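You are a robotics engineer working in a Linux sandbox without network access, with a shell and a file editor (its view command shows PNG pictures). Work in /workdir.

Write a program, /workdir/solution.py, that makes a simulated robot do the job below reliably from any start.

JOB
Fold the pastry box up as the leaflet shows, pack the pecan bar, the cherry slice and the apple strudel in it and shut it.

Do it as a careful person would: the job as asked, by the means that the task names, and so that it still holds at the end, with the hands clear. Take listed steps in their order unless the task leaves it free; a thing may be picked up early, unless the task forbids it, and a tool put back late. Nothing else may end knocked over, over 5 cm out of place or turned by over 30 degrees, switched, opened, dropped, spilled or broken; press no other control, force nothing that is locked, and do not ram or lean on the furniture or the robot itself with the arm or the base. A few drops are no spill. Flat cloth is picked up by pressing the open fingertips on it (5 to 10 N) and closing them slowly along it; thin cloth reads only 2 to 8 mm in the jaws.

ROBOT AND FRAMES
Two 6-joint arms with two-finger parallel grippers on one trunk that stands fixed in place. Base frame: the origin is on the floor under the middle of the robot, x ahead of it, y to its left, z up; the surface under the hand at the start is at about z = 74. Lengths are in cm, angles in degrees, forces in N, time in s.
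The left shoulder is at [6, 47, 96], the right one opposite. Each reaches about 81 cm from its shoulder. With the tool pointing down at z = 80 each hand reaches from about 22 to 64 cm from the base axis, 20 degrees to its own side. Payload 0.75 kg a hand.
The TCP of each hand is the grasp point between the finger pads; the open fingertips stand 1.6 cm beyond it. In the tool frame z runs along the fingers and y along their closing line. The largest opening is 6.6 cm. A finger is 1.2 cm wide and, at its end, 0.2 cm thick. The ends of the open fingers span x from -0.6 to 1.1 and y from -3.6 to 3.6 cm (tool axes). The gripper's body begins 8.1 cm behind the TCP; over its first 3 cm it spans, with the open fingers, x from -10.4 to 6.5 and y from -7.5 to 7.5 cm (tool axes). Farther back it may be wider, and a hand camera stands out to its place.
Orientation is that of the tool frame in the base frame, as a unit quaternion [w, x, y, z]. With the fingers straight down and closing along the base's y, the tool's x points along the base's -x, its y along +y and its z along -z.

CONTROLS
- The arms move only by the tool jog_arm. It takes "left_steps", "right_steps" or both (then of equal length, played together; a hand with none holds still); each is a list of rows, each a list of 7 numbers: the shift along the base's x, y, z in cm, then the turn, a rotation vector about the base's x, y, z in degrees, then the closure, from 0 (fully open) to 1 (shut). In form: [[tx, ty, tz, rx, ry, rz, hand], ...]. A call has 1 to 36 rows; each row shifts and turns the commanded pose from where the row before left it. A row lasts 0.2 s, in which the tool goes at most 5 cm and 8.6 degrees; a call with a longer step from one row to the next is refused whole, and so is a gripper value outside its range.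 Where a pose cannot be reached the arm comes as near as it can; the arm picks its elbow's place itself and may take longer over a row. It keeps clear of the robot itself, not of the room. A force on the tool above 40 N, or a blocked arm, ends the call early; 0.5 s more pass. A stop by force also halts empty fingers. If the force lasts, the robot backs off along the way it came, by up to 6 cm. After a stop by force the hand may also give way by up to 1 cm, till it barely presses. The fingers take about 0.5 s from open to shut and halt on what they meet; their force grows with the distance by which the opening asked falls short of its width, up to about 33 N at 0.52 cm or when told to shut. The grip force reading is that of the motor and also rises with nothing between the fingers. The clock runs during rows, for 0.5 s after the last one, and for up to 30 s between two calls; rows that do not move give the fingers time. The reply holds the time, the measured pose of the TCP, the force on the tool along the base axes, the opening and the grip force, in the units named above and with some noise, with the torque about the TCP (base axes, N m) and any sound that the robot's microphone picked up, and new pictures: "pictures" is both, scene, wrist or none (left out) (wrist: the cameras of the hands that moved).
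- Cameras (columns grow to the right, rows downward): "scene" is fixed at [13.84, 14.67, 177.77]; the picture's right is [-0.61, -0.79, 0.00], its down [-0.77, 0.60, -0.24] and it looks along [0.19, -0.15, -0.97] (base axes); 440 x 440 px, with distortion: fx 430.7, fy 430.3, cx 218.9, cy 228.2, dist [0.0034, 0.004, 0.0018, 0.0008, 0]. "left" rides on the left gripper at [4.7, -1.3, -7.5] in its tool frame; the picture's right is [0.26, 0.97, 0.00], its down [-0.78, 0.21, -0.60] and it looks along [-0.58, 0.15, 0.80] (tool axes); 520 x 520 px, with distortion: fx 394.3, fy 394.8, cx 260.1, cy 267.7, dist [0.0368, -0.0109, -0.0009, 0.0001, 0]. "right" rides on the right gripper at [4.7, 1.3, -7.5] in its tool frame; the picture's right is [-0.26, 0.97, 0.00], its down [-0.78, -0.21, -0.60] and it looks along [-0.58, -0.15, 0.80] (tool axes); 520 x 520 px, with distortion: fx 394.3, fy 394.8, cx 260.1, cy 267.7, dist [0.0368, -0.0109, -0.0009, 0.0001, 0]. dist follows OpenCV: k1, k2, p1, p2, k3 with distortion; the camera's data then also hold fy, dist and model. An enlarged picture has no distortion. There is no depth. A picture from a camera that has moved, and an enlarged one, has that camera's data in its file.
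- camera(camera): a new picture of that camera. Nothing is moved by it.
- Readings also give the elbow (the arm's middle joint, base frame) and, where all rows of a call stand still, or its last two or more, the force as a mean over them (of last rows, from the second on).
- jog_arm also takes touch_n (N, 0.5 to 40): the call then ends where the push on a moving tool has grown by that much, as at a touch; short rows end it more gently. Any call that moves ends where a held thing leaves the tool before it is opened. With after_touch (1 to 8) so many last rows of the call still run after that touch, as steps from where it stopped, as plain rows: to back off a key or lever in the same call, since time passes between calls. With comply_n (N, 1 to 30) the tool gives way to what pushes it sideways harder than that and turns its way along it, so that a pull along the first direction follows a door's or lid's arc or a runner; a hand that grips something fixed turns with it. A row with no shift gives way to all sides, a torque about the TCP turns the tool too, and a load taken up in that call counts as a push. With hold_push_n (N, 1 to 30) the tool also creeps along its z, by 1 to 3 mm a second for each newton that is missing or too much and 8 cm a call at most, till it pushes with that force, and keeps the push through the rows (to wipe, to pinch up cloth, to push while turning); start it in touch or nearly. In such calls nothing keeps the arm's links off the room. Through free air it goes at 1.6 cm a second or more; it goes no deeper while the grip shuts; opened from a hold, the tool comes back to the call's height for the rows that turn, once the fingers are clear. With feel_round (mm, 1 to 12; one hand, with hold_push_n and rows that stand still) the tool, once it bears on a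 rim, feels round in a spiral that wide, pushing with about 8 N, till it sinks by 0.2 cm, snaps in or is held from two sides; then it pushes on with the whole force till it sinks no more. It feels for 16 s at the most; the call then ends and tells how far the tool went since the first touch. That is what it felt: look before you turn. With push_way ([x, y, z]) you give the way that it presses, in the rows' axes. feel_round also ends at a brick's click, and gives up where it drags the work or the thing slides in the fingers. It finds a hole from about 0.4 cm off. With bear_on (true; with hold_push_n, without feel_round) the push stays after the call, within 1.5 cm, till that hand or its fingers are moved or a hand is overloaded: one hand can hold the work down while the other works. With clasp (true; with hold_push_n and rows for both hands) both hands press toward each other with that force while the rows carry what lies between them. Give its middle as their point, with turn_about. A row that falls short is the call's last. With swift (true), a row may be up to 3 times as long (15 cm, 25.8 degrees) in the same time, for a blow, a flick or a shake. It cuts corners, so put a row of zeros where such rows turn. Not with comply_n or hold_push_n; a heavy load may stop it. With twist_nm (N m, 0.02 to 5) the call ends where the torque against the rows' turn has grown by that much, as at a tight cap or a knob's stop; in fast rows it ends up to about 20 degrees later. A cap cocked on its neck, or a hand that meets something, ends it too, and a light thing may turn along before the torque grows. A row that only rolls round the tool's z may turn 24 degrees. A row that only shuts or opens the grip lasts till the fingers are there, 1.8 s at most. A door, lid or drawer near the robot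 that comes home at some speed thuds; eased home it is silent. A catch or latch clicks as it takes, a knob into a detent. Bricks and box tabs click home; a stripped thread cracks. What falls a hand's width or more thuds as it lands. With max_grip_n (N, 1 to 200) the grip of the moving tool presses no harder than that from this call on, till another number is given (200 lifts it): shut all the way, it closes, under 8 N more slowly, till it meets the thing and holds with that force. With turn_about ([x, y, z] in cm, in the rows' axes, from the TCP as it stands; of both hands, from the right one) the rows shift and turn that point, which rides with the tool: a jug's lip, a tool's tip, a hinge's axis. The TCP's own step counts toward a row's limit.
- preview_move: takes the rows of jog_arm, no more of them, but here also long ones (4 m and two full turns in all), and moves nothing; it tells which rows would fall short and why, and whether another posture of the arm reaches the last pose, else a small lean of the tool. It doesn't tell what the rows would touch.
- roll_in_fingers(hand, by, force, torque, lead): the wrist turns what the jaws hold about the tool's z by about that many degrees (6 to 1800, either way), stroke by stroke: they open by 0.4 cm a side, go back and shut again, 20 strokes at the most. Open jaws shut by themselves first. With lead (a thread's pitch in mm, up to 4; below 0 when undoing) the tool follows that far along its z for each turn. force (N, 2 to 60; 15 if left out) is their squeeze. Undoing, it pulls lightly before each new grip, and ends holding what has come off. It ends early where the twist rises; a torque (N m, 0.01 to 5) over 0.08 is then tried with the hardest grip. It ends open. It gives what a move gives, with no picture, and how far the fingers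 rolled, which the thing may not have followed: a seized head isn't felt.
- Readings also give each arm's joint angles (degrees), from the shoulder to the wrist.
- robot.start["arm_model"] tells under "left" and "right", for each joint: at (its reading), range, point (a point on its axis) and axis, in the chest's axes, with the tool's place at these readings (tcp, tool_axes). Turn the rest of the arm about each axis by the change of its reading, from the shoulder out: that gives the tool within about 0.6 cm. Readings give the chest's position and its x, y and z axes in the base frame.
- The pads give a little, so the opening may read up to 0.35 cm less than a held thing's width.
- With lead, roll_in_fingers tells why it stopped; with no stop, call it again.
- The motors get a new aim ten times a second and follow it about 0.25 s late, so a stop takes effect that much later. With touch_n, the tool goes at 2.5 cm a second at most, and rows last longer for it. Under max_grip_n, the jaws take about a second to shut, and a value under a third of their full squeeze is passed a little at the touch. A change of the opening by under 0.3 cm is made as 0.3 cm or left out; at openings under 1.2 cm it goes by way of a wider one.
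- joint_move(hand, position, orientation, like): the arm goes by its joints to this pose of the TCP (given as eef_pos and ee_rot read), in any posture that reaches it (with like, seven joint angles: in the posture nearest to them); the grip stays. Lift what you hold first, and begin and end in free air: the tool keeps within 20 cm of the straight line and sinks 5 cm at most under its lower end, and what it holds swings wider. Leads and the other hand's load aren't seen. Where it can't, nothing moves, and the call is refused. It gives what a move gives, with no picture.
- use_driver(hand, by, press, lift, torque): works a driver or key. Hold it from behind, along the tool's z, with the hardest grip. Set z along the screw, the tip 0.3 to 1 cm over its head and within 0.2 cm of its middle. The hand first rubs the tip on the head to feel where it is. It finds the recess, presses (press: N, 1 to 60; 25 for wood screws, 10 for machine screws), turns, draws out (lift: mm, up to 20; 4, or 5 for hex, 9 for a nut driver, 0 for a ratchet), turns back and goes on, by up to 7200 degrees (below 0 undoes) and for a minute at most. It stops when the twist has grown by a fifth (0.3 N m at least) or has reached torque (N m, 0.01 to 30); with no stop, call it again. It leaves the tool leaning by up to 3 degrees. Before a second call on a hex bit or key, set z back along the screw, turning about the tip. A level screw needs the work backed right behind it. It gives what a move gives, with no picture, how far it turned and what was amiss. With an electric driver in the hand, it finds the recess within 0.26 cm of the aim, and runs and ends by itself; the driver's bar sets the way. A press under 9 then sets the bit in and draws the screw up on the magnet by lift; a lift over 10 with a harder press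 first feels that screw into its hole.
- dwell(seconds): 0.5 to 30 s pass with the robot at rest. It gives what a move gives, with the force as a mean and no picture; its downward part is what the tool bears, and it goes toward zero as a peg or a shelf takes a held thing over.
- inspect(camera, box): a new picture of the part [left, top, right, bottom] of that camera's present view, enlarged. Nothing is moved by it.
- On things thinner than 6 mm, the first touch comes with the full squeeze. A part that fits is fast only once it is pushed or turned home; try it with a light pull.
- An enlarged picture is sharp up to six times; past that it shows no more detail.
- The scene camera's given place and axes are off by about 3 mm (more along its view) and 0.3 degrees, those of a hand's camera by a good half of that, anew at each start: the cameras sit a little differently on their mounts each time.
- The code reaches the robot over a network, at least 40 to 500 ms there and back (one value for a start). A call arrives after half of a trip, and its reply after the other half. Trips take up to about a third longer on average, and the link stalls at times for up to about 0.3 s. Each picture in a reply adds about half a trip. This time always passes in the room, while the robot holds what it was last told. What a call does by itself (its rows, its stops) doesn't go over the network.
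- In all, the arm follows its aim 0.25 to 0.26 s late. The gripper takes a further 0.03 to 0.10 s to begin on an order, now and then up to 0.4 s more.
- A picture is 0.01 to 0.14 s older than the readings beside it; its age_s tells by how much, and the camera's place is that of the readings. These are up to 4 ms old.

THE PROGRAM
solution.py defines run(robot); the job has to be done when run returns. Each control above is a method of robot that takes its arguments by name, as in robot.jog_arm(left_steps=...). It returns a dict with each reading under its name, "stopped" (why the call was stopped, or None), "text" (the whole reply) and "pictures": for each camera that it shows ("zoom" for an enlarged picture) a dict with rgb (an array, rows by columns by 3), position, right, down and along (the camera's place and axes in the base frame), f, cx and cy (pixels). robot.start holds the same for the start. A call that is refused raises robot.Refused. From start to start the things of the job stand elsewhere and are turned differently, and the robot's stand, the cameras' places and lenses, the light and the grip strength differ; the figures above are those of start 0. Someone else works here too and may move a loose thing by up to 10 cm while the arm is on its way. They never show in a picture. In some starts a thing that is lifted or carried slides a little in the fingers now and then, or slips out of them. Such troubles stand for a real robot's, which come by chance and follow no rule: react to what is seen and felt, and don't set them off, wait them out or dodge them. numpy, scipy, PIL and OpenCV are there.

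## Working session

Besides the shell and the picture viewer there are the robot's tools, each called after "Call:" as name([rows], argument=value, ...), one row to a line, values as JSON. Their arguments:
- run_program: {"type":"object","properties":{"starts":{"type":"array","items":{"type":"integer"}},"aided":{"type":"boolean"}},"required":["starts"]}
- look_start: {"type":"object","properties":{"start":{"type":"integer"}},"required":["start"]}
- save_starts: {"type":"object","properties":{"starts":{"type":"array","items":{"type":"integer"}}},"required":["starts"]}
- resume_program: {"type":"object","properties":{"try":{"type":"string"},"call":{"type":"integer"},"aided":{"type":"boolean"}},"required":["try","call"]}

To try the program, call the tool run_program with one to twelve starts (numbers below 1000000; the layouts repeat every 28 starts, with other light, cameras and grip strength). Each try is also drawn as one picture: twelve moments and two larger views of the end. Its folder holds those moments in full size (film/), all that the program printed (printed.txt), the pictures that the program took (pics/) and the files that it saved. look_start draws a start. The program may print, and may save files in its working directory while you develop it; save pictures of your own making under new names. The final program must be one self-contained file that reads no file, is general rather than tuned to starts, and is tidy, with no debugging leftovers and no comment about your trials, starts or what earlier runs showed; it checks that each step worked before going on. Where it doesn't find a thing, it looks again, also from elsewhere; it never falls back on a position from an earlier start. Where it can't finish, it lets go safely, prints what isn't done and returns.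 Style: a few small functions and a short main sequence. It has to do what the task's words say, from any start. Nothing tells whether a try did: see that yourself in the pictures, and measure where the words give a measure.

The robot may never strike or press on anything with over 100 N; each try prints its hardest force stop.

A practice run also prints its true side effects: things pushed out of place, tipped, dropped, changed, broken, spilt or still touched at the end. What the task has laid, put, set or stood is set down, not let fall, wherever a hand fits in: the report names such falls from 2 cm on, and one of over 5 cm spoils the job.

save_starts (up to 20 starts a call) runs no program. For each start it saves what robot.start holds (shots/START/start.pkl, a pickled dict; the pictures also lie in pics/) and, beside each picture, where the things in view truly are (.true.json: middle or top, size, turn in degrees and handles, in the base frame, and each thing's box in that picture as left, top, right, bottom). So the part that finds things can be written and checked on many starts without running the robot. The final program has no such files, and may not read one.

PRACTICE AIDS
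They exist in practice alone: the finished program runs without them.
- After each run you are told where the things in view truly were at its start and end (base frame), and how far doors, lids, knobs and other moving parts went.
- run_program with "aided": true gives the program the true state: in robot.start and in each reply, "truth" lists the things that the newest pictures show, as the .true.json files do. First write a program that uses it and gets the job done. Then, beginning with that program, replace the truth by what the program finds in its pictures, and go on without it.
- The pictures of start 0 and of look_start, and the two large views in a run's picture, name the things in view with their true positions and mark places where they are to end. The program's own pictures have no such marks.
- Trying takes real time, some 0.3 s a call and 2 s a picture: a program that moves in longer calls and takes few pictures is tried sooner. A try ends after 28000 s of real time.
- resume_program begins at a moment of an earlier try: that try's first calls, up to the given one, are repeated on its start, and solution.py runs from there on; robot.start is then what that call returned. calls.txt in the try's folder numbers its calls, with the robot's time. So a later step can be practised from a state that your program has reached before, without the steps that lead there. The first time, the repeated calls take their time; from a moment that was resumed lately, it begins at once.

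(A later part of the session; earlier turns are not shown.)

```bash
cd /workdir/dev; cat src/20_vis.py src/25_pastry.py; cat dry.py; cat off.py
```

```text
# ---------------------------------------------------------------- the box and how it is seen
THICK = 0.3


def symmetric(half):
    return half + [(-x, y) for x, y in half[::-1]]


def box_panels():
    """name: (parent, point on its crease, crease axis, outline), all on the flat blank."""
    tab = [(2.9, -18.4), (3.1, -18.7), (6.15, -18.7), (6.35, -18.4)]
    panels = {
        'base': (None, (0, 0), (1, 0), symmetric([(8.4, -8.9), (8.4, 8.9)])),
        'front': ('base', (0, -8.9), (-1, 0), symmetric([(8.55, -13.4), (8.55, -8.9)])),
        'top': ('front', (0, -13.4), (-1, 0), symmetric([(8.15, -14.1), (8.15, -13.4)])),
        'inner': ('top', (0, -14.1), (-1, 0), symmetric(tab + [(7.85, -18.4), (8.1, -14.1)])),
        'back': ('base', (0, 8.9), (1, 0), symmetric([(8.4, 8.9), (8.4, 13.4)])),
        'lid': ('back', (0, 13.4), (1, 0), symmetric([(7.95, 13.4), (7.95, 30.2)])),
        'flap': ('lid', (0, 30.2), (1, 0), symmetric([(7.5, 30.2), (6.3, 33.9)]))}
    wing = [(7.95, 14.05), (8.7, 14.2), (9.9, 14.8), (10.85, 15.7), (11.45, 16.85), (11.65, 18.1),
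            (11.65, 28.1), (7.95, 29.5)]
    for s, name in ((-1, 'left'), (1, 'right')):
        def flip(points):
            return [(s * x, y) for x, y in points][::s]
        panels[name] = ('base', (s * 8.4, 0), (0, -s),
                        flip([(8.4, -8.6), (12.9, -8.6), (12.9, 8.6), (8.4, 8.6)]))
        panels[name + ' front ear'] = (name, (0, -8.6), (-1, 0), flip(
            [(8.73, -14.4), (11.72, -14.4), (12.72, -12.4), (12.72, -8.6), (8.73, -8.6)]))
        panels[name + ' back ear'] = (name, (0, 8.6), (1, 0), flip(
            [(8.73, 8.6), (12.72, 8.6), (12.72, 11.8), (11.72, 13.8), (8.73, 13.8)]))
        panels[name + ' wing'] = ('lid', (s * 7.95, 0), (0, -s), flip(wing))
    return panels


PANELS = box_panels()
NAMES = list(PANELS)
CREASES = NAMES[1:]
SLOTS = [[(x0, -8.45), (x0, -8.0), (x1, -8.0), (x1, -8.45)] for x0, x1 in ((-6.45, -2.8), (2.8, 6.45))]


def chart_cells(points):
    return (np.asarray(points)[..., :2] + (14, 20)) * 40


def draw_chart():
    chart = np.full((2240, 1120), 255, np.uint8)
    for i, name in enumerate(NAMES):
        cv2.fillPoly(chart, [np.int32(chart_cells(PANELS[name][3]))], i)
    return chart


CHART = draw_chart()


def panel_at(points):
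    cell = np.clip(np.nan_to_num(chart_cells(points)), 0, (1119, 2239)).astype(int)
    return CHART[cell[..., 1], cell[..., 0]]


def rim_samples(step=0.25):
    """Points along all rims: panel, place, outward normal, panel on the other side (or 255)."""
    rows = []
    for i, outline in [(i, PANELS[n][3]) for i, n in enumerate(NAMES)] + [(0, s) for s in SLOTS]:
        outline = np.array(outline, float)
        for a, b in zip(outline, np.roll(outline, -1, 0)):
            n = max(1, int(np.linalg.norm(b - a) / step))
            out = unit([b[1] - a[1], a[0] - b[0]])
            for t in (np.arange(n) + 0.5) / n:
                p = a + t * (b - a)
                other = panel_at(p + 0.08 * out)
                rows.append([i, *p, *out, 255 if other == i else other])
    rows = np.array(rows)
    return rows[:, 0].astype(int), rows[:, 1:3], rows[:, 3:5], rows[:, 5].astype(int)


RIM_PANEL, RIM_POINT, RIM_OUT, RIM_OTHER = rim_samples()


def descends(name, ancestor):
    return name is not None and (name == ancestor or descends(PANELS[name][0], ancestor))


class Box:
    """Pose of the box and the angles of its creases."""

    def __init__(self, p, R, angles=None):
        self.p, self.R = np.array(p, float), np.array(R, float)
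        self.angles = dict(angles or {n: 0.0 for n in NAMES})

    def bent(self, angles):
        return Box(self.p, self.R, {**self.angles, **angles})

    def yaw(self):
        return atand(self.R[1, 0], self.R[0, 0])

    def frames(self):
        """name: (rotation, shift) that takes a point of the flat blank to where it is now."""
        out = {}
        for name, (parent, point, axis, _) in PANELS.items():
            R, p = out[parent] if parent else (self.R, self.p)
            turn, pivot = rv(np.array([*axis, 0]) * self.angles[name]), np.array([*point, THICK / 2])
            out[name] = (R @ turn, p + R @ (pivot - turn @ pivot))
        return out

    def point(self, xyz, name='base'):
        R, p = self.frames()[name]
        return np.asarray(xyz, float) @ R.T + p

    def stepped(self, step, centre):
        """Moved by step: turn about centre (3), shift (3), then each crease."""
        turn = rv(step[:3])
        box = Box(centre + turn @ (self.p - centre) + step[3:6], turn @ self.R, self.angles)
        for name, change in zip(CREASES, step[6:]):
            box.angles[name] += change
        return box

    def edges(self, eye):
        """The edges seen from eye: points, directions, weights, panels."""
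        frames = self.frames()
        R = np.array([frames[n][0] for n in NAMES])
        p = np.array([frames[n][1] for n in NAMES])
        local_eye = np.einsum('kji,kj->ki', R, eye - p)
        view = local_eye[RIM_PANEL]
        rim_seen = ((view[:, :2] - RIM_POINT) * RIM_OUT).sum(1) > 0
        bend = np.array([self.angles[n] for n in NAMES])[np.maximum(RIM_PANEL, RIM_OTHER % 255)]
        crease = RIM_OTHER != 255
        points, weights, index = [], [], []
        for z, face_seen in ((THICK, view[:, 2] > THICK), (0.0, view[:, 2] < 0)):
            weight = np.where(face_seen != rim_seen, 1.0, 0.5 * face_seen)
            weight = np.where(crease, 0.4 * face_seen * (bend > 30), weight)
            inset = crease * (z / 2) * np.tan(np.radians(np.clip(bend, 0, 110) / 2))
            keep = np.flatnonzero(weight > 0)
            points.append(np.column_stack([RIM_POINT - inset[:, None] * RIM_OUT, np.full(len(bend), z)])[keep])
            weights.append(weight[keep])
            index.append(keep)
        points, weights, index = map(np.concatenate, (points, weights, index))
        panel = RIM_PANEL[index]
        along = np.column_stack([-RIM_OUT[index, 1], RIM_OUT[index, 0], 0 * index])
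        points = np.einsum('nij,nj->ni', R[panel], points) + p[panel]
        along = np.einsum('nij,nj->ni', R[panel], along)
        seen = np.ones(len(points), bool)
        for k in range(len(NAMES)):
            local = (points - p[k]) @ R[k]
            face = THICK if local_eye[k, 2] > THICK / 2 else 0.0
            t = (face - local[:, 2]) / (local_eye[k, 2] - local[:, 2] + 1e-9)
            hit = local + t[:, None] * (local_eye[k] - local)
            seen &= ~((t > 0.004) & (t < 1) & (panel_at(hit) == k) & (panel != k))
        return points[seen], along[seen], weights[seen], panel[seen]

    def motions(self, points, panel, centre):
        """How the points move with each entry of a step."""
        rad, frames = np.pi / 180, self.frames()
        columns = [rad * np.cross(e, points - centre) for e in np.eye(3)]
        columns += [np.tile(e, (len(points), 1)) for e in np.eye(3)]
        for name in CREASES:
            _, point, axis, _ = PANELS[name]
            R, p = frames[name]
            carried = np.array([descends(n, name) for n in NAMES])[panel]
            columns.append(rad * carried[:, None] * np.cross(R @ [*axis, 0], points - R @ [*point, THICK / 2] - p))
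        return np.stack(columns, -1)


def finger_corners(side, opening):
    return np.array([(x, side * (opening / 2 + y), z) for z, xs, ys in
                     ((1.6, (-0.07, 0.9), (0, 0.2)), (-8.1, (-2.1, 2.9), (0.0, 4.3))) for x in xs for y in ys])


class View:
    """An undistorted picture with its camera, and maps of how edge-like each pixel is."""
    TURNS = 12

    def __init__(self, picture, eye, axes, hand_pose=None, opening=None):
        self.eye, self.axes = eye, axes
        self.f = np.array([picture['f'], picture.get('fy', picture['f'])])
        self.c = np.array([picture['cx'], picture['cy']])
        K = np.array([[self.f[0], 0, self.c[0]], [0, self.f[1], self.c[1]], [0, 0, 1]])
        dist = np.array(picture.get('dist', np.zeros(5)), float)
        self.rgb = cv2.undistort(np.ascontiguousarray(picture['rgb'], np.uint8), K, dist)
        self.size = np.array(self.rgb.shape[1::-1])
        self.clear = np.zeros(self.rgb.shape[:2], np.uint8)
        self.clear[8:-8, 6:-6] = 1
        if hand_pose is not None:
            self.hide_fingers(hand_pose, opening)
        self.tensor = self.edge_tensor()
        self.maps = {}

    def pixels(self, points):
        q = (np.asarray(points, float) - self.eye) @ self.axes
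        return q[..., :2] / np.maximum(q[..., 2:], 0.3) * self.f + self.c

    def hide_fingers(self, pose, opening):
        mask = np.zeros_like(self.clear)
        for side in (-1, 1):
            corners = finger_corners(side, opening)
            corners[4:] = corners[:4] + 0.8 * (corners[4:] - corners[:4])
            cv2.fillConvexPoly(mask, cv2.convexHull(np.int32(self.pixels(corners @ pose[1].T + pose[0]))), 1)
        self.clear[cv2.dilate(mask, np.ones((23, 23))) > 0] = 0

    def edge_tensor(self):
        log = np.log(cv2.GaussianBlur(np.float32(self.rgb), (0, 0), 0.9) + 12)
        r, g, b = cv2.split(log)
        xx = yy = xy = 0
        for channel in ((r + g + b) / 3, 3.5 * (r - g), 1.5 * (g - b)):
            dx, dy = (cv2.Sobel(channel, cv2.CV_32F, i, 1 - i, scale=1 / 8) for i in (1, 0))
            xx, yy, xy = xx + dx * dx, yy + dy * dy, xy + dx * dy
        return np.dstack([xx - yy, 2 * xy, xx + yy]) * self.clear[..., None]

    def edge_maps(self, blur):
        """For each direction of an edge's normal, how near each pixel is to such an edge (0 to 1)."""
        if blur not in self.maps:
            shrink = max(1, blur // 2)
            maps = []
            for a in np.arange(self.TURNS) * 2 * np.pi / self.TURNS:
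                m = self.tensor @ np.float32([np.cos(a), np.sin(a), -0.4]) / 0.6
                m = np.maximum(m, 0) / (self.tensor[..., 2] + 0.035 ** 2)
                m = cv2.dilate(cv2.blur(m, (3, 3)), np.ones((shrink + 1 - shrink % 2,) * 2))[::shrink, ::shrink]
                maps.append(cv2.GaussianBlur(m, (0, 0), 0.6 * blur / shrink))
            maps = np.array(maps)
            maps[:, [0, -1]] = maps[:, :, [0, -1]] = 0
            self.maps[blur] = maps, shrink
        return self.maps[blur]

    def linearised(self, box, centre, margin=0):
        """Pixels of the box's edges, their normals, weights and how they move with a step."""
        points, along, weight, panel = box.edges(self.eye)
        uv = self.pixels(points)
        keep = ((points - self.eye) @ self.axes[:, 2] > 2) & (uv > -margin).all(1) & (uv < self.size + margin).all(1)
        if not margin:
            cell = np.clip(uv, 0, self.size - 1).astype(int)
            keep &= self.clear[cell[:, 1], cell[:, 0]] > 0
        points, along, weight, panel, uv = (a[keep] for a in (points, along, weight, panel, uv))
        q = (points - self.eye) @ self.axes
        project = (self.axes.T[None, :2] - (q[:, :2] / q[:, 2:])[..., None] * self.axes[:, 2]) \
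            * (self.f / q[:, 2:])[..., None]
        tangent = np.einsum('nij,nj->ni', project, along)
        length = np.linalg.norm(tangent, axis=1) + 1e-9
        normal = np.column_stack([-tangent[:, 1], tangent[:, 0]]) / length[:, None]
        return uv, normal, weight * np.sqrt(length / 25), project @ box.motions(points, panel, centre), panel


def search(view, box, centre, prior, blurs, rng):
    """The step, drawn from ever narrower clouds, that lays the box's edges best on the picture's."""
    mean, cov, stiffness = np.zeros(len(prior)), prior, np.linalg.inv(prior)
    for blur in blurs:
        uv, normal, weight, moves, _ = view.linearised(box.stepped(mean, centre), centre, 4 * blur)
        if len(uv) < 10:
            break
        pick = rng.permutation(len(uv))[:260]
        weight = weight[pick] * len(uv) / len(pick)
        maps, shrink = view.edge_maps(blur)
        turn = np.round(atand(normal[pick, 1], normal[pick, 0]) / 180 * View.TURNS).astype(int) % View.TURNS
        base, flat = mean, np.float32(moves[pick].transpose(2, 1, 0).reshape(len(mean), -1))
        for count in (2500, 800, 800):
            steps = rng.multivariate_normal(mean, cov, count, method='cholesky')
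            cell = ((np.float32(steps - base) @ flat).reshape(count, 2, -1) + np.float32(uv[pick].T)) / shrink + 0.5
            u, v = (np.clip(cell[:, i], 0, maps.shape[2 - i] - 1).astype(np.int32) for i in (0, 1))
            score = maps[turn, v, u] @ weight - 0.7 * ((steps @ stiffness) * steps).sum(1)
            best = steps[np.argsort(-score)[:40]]
            mean, cov = best.mean(0), 0.9 * np.cov(best.T) + 0.25 * cov
    return mean


def polish(view, box, centre, prior, step):
    """Least squares on the nearest edges: the step, its covariance, and the points' support and weight."""
    stiffness = np.linalg.inv(prior)
    for reach in (7, 5, 4, 3, 3):
        uv, normal, weight, moves, panel = view.linearised(box.stepped(step, centre), centre)
        if len(uv) < 10:
            return step, prior, 0 * weight, weight, panel
        offsets = np.arange(-reach, reach + 0.1, 0.5)
        at = np.float32(uv[:, None] + offsets[:, None] * normal[:, None])
        tensor = cv2.remap(view.tensor, at[..., 0], at[..., 1], cv2.INTER_LINEAR)
        nx, ny = normal.T
        power = np.einsum('nkc,cn->nk', tensor, [nx * nx - ny * ny, 2 * nx * ny, 0 * nx - 0.4]).clip(0) / 0.6
        peak = np.zeros_like(power, bool)
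        peak[:, 1:-1] = (power[:, 1:-1] >= power[:, :-2]) & (power[:, 1:-1] > power[:, 2:])
        strength = peak * power / (tensor[..., 2] + 0.025 ** 2) * np.exp(-2 * (offsets / reach) ** 2)
        miss, support = offsets[strength.argmax(1)], strength.max(1)
        J, w = np.einsum('ni,nip->np', normal, moves), 0.1 * weight * support
        H = (J.T * w) @ J + stiffness
        step = step + np.linalg.solve(H, J.T @ (w * miss) - stiffness @ step)
    return step, np.linalg.inv(H), support, weight, panel


def fit(view, box, centre, prior, tries=3):
    """A score, the step from this box to the one in the picture, its covariance, and the share of edges found."""
    rng, found = np.random.default_rng(0), []
    for attempt in range(tries + 1):
        step = np.zeros(len(prior))
        if attempt:
            step = search(view, box, centre, prior, (16, 8, 4, 2)[(attempt - 1) % 3:], rng)
        step, cov, support, weight, panel = polish(view, box, centre, prior, step)
        score = (support - 0.1) @ weight - 0.7 * step @ np.linalg.solve(prior, step)
        found.append((score, step, cov, support @ weight / (weight.sum() + 10)))
    view.scores = [round(f[0]) for f in found]  #dev
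    return max(found, key=lambda f: f[0])


def candidates(view, box, reach, turn, count=6):
    """The likeliest places of the box within reach and turn of the given one."""
    maps, shrink = view.edge_maps(16)
    maps = maps - 0.8 * maps.mean(0)
    ticks = np.arange(-reach, reach + 0.1, 1.2)
    shifts = np.array([(x, y, 0) for x in ticks for y in ticks])
    found = []
    for yaw in np.arange(-turn, turn + 0.1, 4):
        turned = Box(box.p, Rz(yaw) @ box.R, box.angles)
        points, along, weight, _ = (a[::7] for a in turned.edges(view.eye))
        uv = view.pixels(points + shifts[:, None])
        tangent = view.pixels(points + 0.1 * along + shifts[:, None]) - uv
        way = np.round(atand(tangent[..., 0], -tangent[..., 1]) / 180 * View.TURNS).astype(int) % View.TURNS
        u, v = (np.clip(uv[..., i] / shrink + 0.5, 0, maps.shape[2 - i] - 1).astype(int) for i in (0, 1))
        score = maps[way, v, u] @ weight
        found += [(score[i], yaw, shifts[i]) for i in np.argsort(-score)[:12]]
    best = []
    for _, yaw, shift in sorted(found, key=lambda f: -f[0]):
        if len(best) < count and all(np.linalg.norm(shift - s) + abs(yaw - y) / 3 > 4 for y, s in best):
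            best.append((yaw, shift))
    return [Box(box.p + shift, Rz(yaw) @ box.R, box.angles) for yaw, shift in best]


# ---------------------------------------------------------------- the pastries and how they are seen
PASTRIES = {'pecan bar': 2.4, 'cherry slice': 2.3, 'apple strudel': 2.8}
GRID = 0.25


def ramp(x, low, high):
    return np.clip((x - low) / (high - low), 0, 1)


def tints(view):
    """Redness, yellowness and brightness of each pixel."""
    r, g, b = cv2.split(np.log(cv2.GaussianBlur(np.float32(view.rgb), (0, 0), 0.8) + 8))
    return np.dstack([r - g, g - b, g])


def stencil(yaw, margin):
    """A pastry's outline, grown by a margin, with its short axis along yaw."""
    ticks = np.arange(-28, 29) * GRID
    across, along = np.abs(np.dstack(np.meshgrid(ticks, ticks, indexing='ij')) @ Rz(yaw)[:2, :2]).transpose(2, 0, 1)
    return np.float32(ramp(np.minimum(1.95 - across, 5 - along) + margin, -GRID / 2, GRID / 2))


def spot(view, wood, name, centre, reach, least=0.62):
    """The middle of a pastry and the turn of its short axis, if it is seen within reach of centre.

    Its colours are judged against those of the table's wood."""
    ticks = np.arange(-reach - 7, reach + 7, GRID)
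    points = centre + np.dstack([*np.meshgrid(ticks, ticks, indexing='ij'), np.zeros((len(ticks),) * 2)])
    u, v = np.float32(view.pixels(points)).transpose(2, 0, 1)
    red, yellow, light = cv2.split(cv2.remap(tints(view) - wood, u, v, cv2.INTER_LINEAR))
    clear = np.float32(cv2.remap(view.clear, u, v, cv2.INTER_NEAREST))
    hue = yellow - red
    lattice = ramp(hue - cv2.GaussianBlur(hue, (0, 0), 2), 0.02, 0.08) * ramp(light, -0.3, -0.1) * ramp(red + yellow, -0.05, 0.05)
    lattice *= clear
    baked = ramp(red, 0.05, 0.13)
    like = clear * {'pecan bar': baked, 'cherry slice': np.maximum(baked, lattice), 'apple strudel':
                    ramp(hue, 0.08, 0.18) * ramp(yellow, 0, 0.08) * ramp(red, -0.3, -0.2)}[name]
    found = []
    for yaw in range(0, 180, 2):
        body = stencil(yaw, 0)
        ring, core = stencil(yaw, 0.8) - body, stencil(yaw, -0.6)
        score = cv2.filter2D(like, -1, body / body.sum() - 0.6 * ring / ring.sum())
        score += 0.4 * cv2.filter2D(1 - clear, -1, body / body.sum())
        latticed = ramp(cv2.filter2D(lattice, -1, core / core.sum()), 0.1, 0.22)
        score -= 0.5 * (1 - latticed if name == 'cherry slice' else latticed)
        i = np.unravel_index(score.argmax(), score.shape)
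        found.append((score[i], points[i], yaw))
    score, middle, yaw = max(found, key=lambda f: f[0])
    log('   spot', name, round(float(score), 2), middle[:2], yaw, HOOK.pastry(name, view, middle, yaw))  #dev
    return (middle, yaw) if score > least else None


exec(open('/workdir/dev/off.py').read())
# kinematic dry run: perfect arms, perfect sight
def dry(n,verbose=0):
    f=Fake(n); c=HOOK.cell=Cell(f); th=f.th; stat={}; cur=['']
    t=th['pastry box']; P={k:(np.array([*th[k]['centre'][:2],75.6]),th[k]['yaw']) for k in PASTRIES if k in th}
    if len(P)<3:
        import lay; 
        k=list(P)[0]; i=list(PASTRIES).index(k)
        for j,m in enumerate(PASTRIES): P.setdefault(m,(P[k][0]+7.4*(j-i)*Rz(P[k][1])[:,0],P[k][1]))
    body=np.array([(x,y,z) for z in(-8.1,-11) for x,y in((2.9,7.5),(2.9,-7.5),(-2.1,7.5),(-2.1,-7.5),(6.5,3),(6.5,-3),(-10.4,3),(-10.4,-3))])
    def note(k,v):
        import inspect as I
        names=[fr.function for fr in I.stack(0) if fr.function in('slide','carry','crease','fold_ear','lift_front','roll_front','press_tabs','hold','take_pastry','lay_pastry','shut_lid','survey','park')]
        key=(k,(names[0] if names else cur[0])+(CUR[0] if names[:1] in(['crease'],['fold_ear']) else '')); stat[key]=min(stat.get(key,99),v)
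    def play(arm,path,load=None,**o):
        lw=min(leeway(q) for q,_ in path); note('lee',lw)
        if lw<-1: raise Trouble(f'{arm.hand} reach {lw:.0f} {path[int(np.argmin([leeway(q) for q,_ in path]))][0].round()}')
        st=pa=99
        for q,g in path[::2]+path[-1:]:
            p,R=arm.true(q); w=6.6*(1-g); pts=np.vstack([body]+[finger_corners(s,w)[:4]*(1-t)+t*np.array([(x,s*y,-8.1) for x in(-2.1,2.9) for y in(3,7.5)]) for s in(1,-1) for t in (0,.25,.5)])@R.T+p
            st=min(st,np.maximum(pts[:,0]-17.5,pts[:,2]-82.8).min())
            if cur[0] not in('pack_pastries','shut_box'):
                for m,(mid,yaw) in P.items():
                    d=np.abs((pts-mid)@Rz(yaw))-[2,5,1.6]; pa=min(pa,d.max(1).min())
                    if V and d.max(1).min()<.6: print(m,d.max(1).argmin(),pts[d.max(1).argmin()],R[:,2])
                d=np.abs((pts-P['cherry slice'][0]+1.1*UP)@Rz(P['cherry slice'][1]))-[12,8,.6]; pa=min(pa,d.max(1).min())
        note('stand',st); note('tray',pa)
        arm.q,arm.grip=path[-1]
        if load is not None: arm.load=load
        return True
    Arm.play=play; Arm.wake=lambda a:None; Arm.settle=lambda a,*k:None; Arm.read_joints=lambda a:a.q; Arm.view=lambda a:None
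    def read(a,k):
        if k=='opening': return max(6.6*(1-a.grip),3.5 if cur[0]=='pack_pastries' else 0.7)
        return np.zeros(3)
    Arm.read=read
    def look(s,arm,maybe=(),reach=0,turn=0):
        if reach: s.box=Box([*t['centre'][:2],TABLE],Rz(t['yaw']))
        return True
    Cell.look=look; Cell.mark=lambda s,n:None; Cell.call=lambda s,*a,**k:None
    def fold(s,peak):
        CUR[0]=s.name
        s.arm.follow([s.pose(1,OPEN,6),s.pose(1,OPEN),s.pose(-3,OPEN),s.pose(ROCK,4),s.pose(ROCK,OPEN),s.pose(ROCK,OPEN,6),s.lookout()],turn=6)
        return 26 if s.name=='inner' else 75 if s.name in('left','right') else 92 if s.name=='flap' else 85
    Pinch.fold=fold
    G=globals(); G['spot']=lambda v,w,name,centre,reach,least=0:P[name]; G['tints']=lambda v:0; c.wood=0
    lp=ORIG['lay_pastry']
    def lay_p(cell,name,R): lp(cell,name,R); P[name]=(cell.at(LANES[name][1],0,1.6),cell.box.yaw())
    G['lay_pastry']=lay_p
    tip0=ORIG['tip']; Arm.tip=lambda a: tip0(a)-(UP*2 if cur[0]=='fold_front' and a.hand=='right' else 0)
    def pt(cell): cell.clicks+=0; ORIG['press_tabs'](cell); return True
    G['press_tabs']=pt
    places=[]; cy=ORIG['carry']
    def car(cell,goal):
        b=cell.box; mid,yaw=P['cherry slice']; worst=99; out=np.array([(x,y,0) for x in np.arange(-8,8.1,2) for y in ([-18.7] if b.angles['front']<20 else [-12.3] if b.angles['front']<80 else [-9.1])])
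        g=np.array([-9,3,0.])
        for u in np.linspace(0,1,11):
            R=Rz(b.yaw()+u*(goal.yaw()-b.yaw())); p=(1-u)*(b.p+b.R@g)+u*(goal.p+goal.R@g)-R@g
            worst=min(worst,(np.abs((out@R.T+p-mid)@Rz(yaw))[:,:2]-[12,8]).max(1).min())
        cy(cell,goal); places.append(f'({goal.p[0]:.0f},{goal.p[1]:.1f},{goal.yaw():.0f}|{worst:.1f})')
    G['carry']=car
    err=''
    for step in STEPS:
        cur[0]=step.__name__
        try: step(c)
        except Trouble as e: err=f'!!{cur[0]}: {e} '+','.join(fr.name for fr in traceback.extract_tb(e.__traceback__))[4:]; break
    print(n,*places,' '.join(f'{k[0]}:{k[1]}={v:.1f}' for k,v in stat.items() if v<{'lee':6,'stand':.5,'tray':.6}[k[0]]),err)
CUR=['']; V=len(sys.argv)==2
ORIG={'lay_pastry':lay_pastry,'tip':Arm.tip,'press_tabs':press_tabs,'carry':carry}
A0=dict(Arm.__dict__)
for n in map(int,sys.argv[1:]) if sys.argv[1:] else range(28):
    Arm.read,Arm.read_joints=A0['read'],A0['read_joints']; dry(n)
import os,glob,json,sys; os.chdir('/tmp')
for f in sorted(glob.glob('/workdir/dev/src/*.py')):
    exec(compile(open(f).read(),f,'exec'))
from PIL import Image
def out(im,name='t'): Image.fromarray(im).save(f'/workdir/pics/{name}.png')
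def sheet(ims,cols,sz=None,name='t'):
    ims=[cv2.resize(i,(sz,sz),interpolation=cv2.INTER_AREA) if sz else i for i in ims]
    while len(ims)%cols: ims.append(ims[0]*0)
    out(np.vstack([np.hstack(ims[i:i+cols]) for i in range(0,len(ims),cols)]),name)
class Fake:
    def __init__(s,n):
        s.start=pickle.load(open(f'/workdir/shots/{n}/start.pkl','rb')); s.th={}
        for f in glob.glob(f'/workdir/shots/{n}/pics/*.true.json'):
            for t in json.load(open(f))['things']: s.th[t['name']]=t
```

View /workdir/start0/pics/000_scene.png

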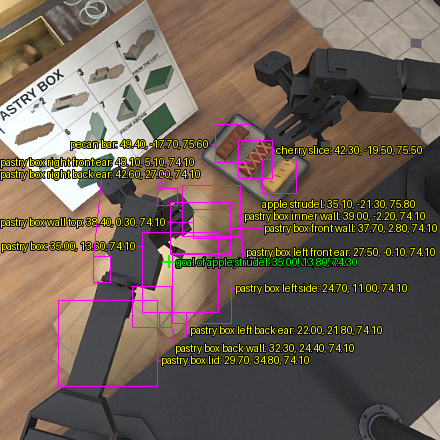

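```bash
cd /workdir/runs; ls -d 07*; grep -vE '^ *[0-9]+[lr] ' 074_start2/log.txt | cut -c1-190 | head -120
```

```text
070_start15
071_start15
072_start12
073_start12
074_start15
074_start2
074_start22
  3   look0 q=0.81 266 [77, 264, 264, 265] step [ 1.4 -1.1  0.8 -0.6 -1.3 -0.1] err [-0.5 -0.5 -4.4] 
  5   look1 q=0.80 245 [23, 245, 244, 245] step [ 0.8  0.6 -0.3 -0.3  0.4  0.1] err [-0.2 -0.6 -1.6] 
  9   look2 q=0.81 344 [-9, 344, 344, 344] step [-3.2 -3.2 -4.6  1.   0.2 -0.2] err [-0.1  0.1 -1.9] 
 11   look3 q=0.78 305 [237, 305, 304, 305] step [ 0.2 -0.3 -0.   0.1  0.4  0. ] err [ 0.2  0.2 -0.9] 
   spot cherry slice 0.92 [ 37.25 -22.75] 164 err [0.6 0.4] -1 z75.5 tilt0
   spot cherry slice 0.94 [ 37.   -22.75] 164 err [0.4 0.4] -1 z75.5 tilt0
==== get_bearings call 16 t=30.3  @39.3,11.8,-11
 20   look4 q=0.81 148 [148, 148, 148, 148] step [-0.1 -0.1 -0.2 -0.1 -0.2 -0. ] err [ 0.2  0.2 -0.8] 
   expect left 15
 42   look5 q=0.82 148 [28, 147, 147, 147] step [-0.  -0.  -0.   1.1 -0.4  0. ] err [ 0.2  0.1 -0.8] left=11±2(11)
   expect left 32
 63   look6 q=0.81 186 [144, 163, 163, 146] step [ 0.   0.  -0.1  0.3 -0.2  0. ] err [ 0.1  0.1 -0.9] left=32±3(32)
   expect left 76
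 84   look7 q=0.70 152 [84, 98, 90, 78] step [ 0.   0.  -0.6  0.1 -0.2  0. ] err [ 0.2  0.  -0.5] 
 96   look8 q=0.73 193 [117, 193, 193, 193] step [ 0.1  0.  -0.3 -0.6 -0.   0. ] err [ 0.3  0.1 -0.3] 
100   look9 q=0.78 129 [129, 128, 129, 128] step [ 0.4 -0.1 -0.2  0.1 -0.1  0. ] err [ 0.3 -0.  -0. ] 
   expect right 15
122   look10 q=0.80 134 [132, 133, 133, 133] step [ 0.1 -0.  -0.  -0.5  0.1 -0. ] err [ 0.3 -0.1  0. ] right=14±3(14)
   expect right 34
147   look11 q=0.76 167 [149, 166, 166, 166] step [ 0.1 -0.   0.6 -0.3  0.1 -0. ] err [ 0.3 -0.1 -0.3] right=32±3(33)
   expect right 76
171   look12 q=0.65 137 [61, 89, 74, 72] step [ 0.   0.   0.3  0.2 -0.  -0. ] err [ 0.2 -0.1 -0. ] 
==== fold_sides call 171 t=292.0 left=74.6 right=73.6 @36.7,14.7,-10
175   look13 q=0.71 129 [129, 129, 129, 129] step [ 0. -0.  0.  0.  0. -0.] err [ 0.2 -0.1 -0. ] 
   expect inner 8
196   look14 q=0.72 125 [32, 125, 125, 125] step [ 0.1 -0.   0.1 -0.   1.5 -0. ] err [ 0.3 -0.1  0.1] inner=0±2(1)
   expect inner 22
221   look15 q=0.71 123 [42, 121, 121, 121] step [ 0.1 -0.  -1.1  0.4  1.1 -0. ] err [ 0.2 -0.1 -0. ] inner=16±3(14)
223   look16 q=0.58 160 [160, 160, 160, 159] step [-0.  -0.   0.1 -0.1  0.1  0.1] err [0.1 0.  0.2] inner=16±3(14)
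232   look17 q=0.58 158 [155, 158, 158, 158] step [ 0.2 -0.2  0.1  0.1  0.2  0. ] err [0.1 0.1 0.2] inner=15±3(14)
felt left back ear 0.66
248   look18 q=0.61 182 [147, 145, 145, 144] step [-0.  -0.   0.2  0.1  0.2  0. ] err [0.1 0.1 0.3] inner=15±3(14)
felt right back ear 0.81
264   look19 q=0.64 196 [165, 164, 166, 166] step [-0.1  0.  -0.1  0.1  0.1  0. ] err [0.1 0.1 0.2] inner=15±3(14)
278   look20 q=0.58 230 [230, 230, 230, 230] step [ 0.  -0.1 -0.3 -0.   0.  -0. ] err [0.  0.3 0. ] inner=16±1(14)
felt left front ear 0.66
293   look21 q=0.58 226 [209, 208, 209, 209] step [-0.  -0.1 -0.3 -0.  -0.1 -0. ] err [ 0.1  0.3 -0.3] inner=16±1(14)
felt right front ear 0.75
309   look22 q=0.59 243 [220, 222, 223, 224] step [-0.  -0.1  0.1  0.1  0.  -0. ] err [ 0.   0.3 -0.3] inner=16±1(14) right=72±1(74)
==== fold_all_ears call 309 t=587.1 inner=14.4 left=73.9 LFE=93.6 LBE=93.2 right=73.9 RFE=94.2 RBE=93.5 @37.5,17.6,-11
323   look23 q=0.55 284 [123, 219, 219, 219] step [ 0.  -0.2  2.1  1.2  0.3  0. ] err [0.1 0.2 0. ] front=35±4(40) top=5±5(2) inner=29±8(21)
==== lifted call 323 t=620.1 front=40.3 inner=21.0 left=73.9 LFE=93.5 LBE=93.1 right=73.9 RFE=94.1 RBE=93.4 @38.0,18.1,-9
339   look24 q=0.58 201 [99, 200, 201, 200] step [-0.   0.   0.8 -0.8 -0.1  0. ] err [ 0.1  0.1 -0.2] front=39±2(40) top=3±5(2) inner=22±5(21)
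==== placed call 339 t=655.5 front=39.7 inner=20.9 left=75.3 LFE=93.5 LBE=93.1 right=73.7 RFE=94.0 RBE=93.3 @36.1,9.9,-2
348   look25 q=0.50 207 [206, 207, 207, 204] step [ 0.  -0.1 -0.   0.2 -0.   0. ] err [ 0.1  0.4 -0.2] top=3±4(2) inner=22±5(21)
   look FAILED 0.14 [-5, 7, 3, 6]
   look FAILED 0.17 [19, 11, 23, 23]
   look FAILED 0.23 [9, 33, 26, 62]
   look FAILED 0.22 [30, 8, 21, 23]
Traceback (most recent call last):
  File "solution.py", line 1546, in run
    try: main(cell)
         ~~~~^^^^^^
  File "solution.py", line 1554, in main
    step(cell); cell.stage=i+1; cell.mark(step.__name__)
    ~~~~^^^^^^
  File "solution.py", line 1447, in fold_front
    lock_front(cell)
    ~~~~~~~~~~^^^^^^
  File "solution.py", line 1248, in lock_front
    inspect(cell, arm, 0, -9, 28, 25, maybe=[{'front': 88, 'top': 30, 'inner': 110}])
    ~~~~~~~^^^^^^^^^^^^^^^^^^^^^^^^^^^^^^^^^^^^^^^^^^^^^^^^^^^^^^^^^^^^^^^^^^^^^^^^^^
  File "solution.py", line 833, in inspect
    if locate(cell, arm, maybe):
       ~~~~~~^^^^^^^^^^^^^^^^^^
  File "solution.py", line 826, in locate
    raise Trouble('the box was lost from sight')
<run_path>.Trouble: the box was lost from sight

==== end call 473 t 874.4 front=55.2 top=33.6 inner=70.1 left=76.1 LFE=84.6 LBE=92.5 right=75.0 RFE=84.5 RBE=92.7 @30.0,-1.3,61 z82.3 tilt36
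```

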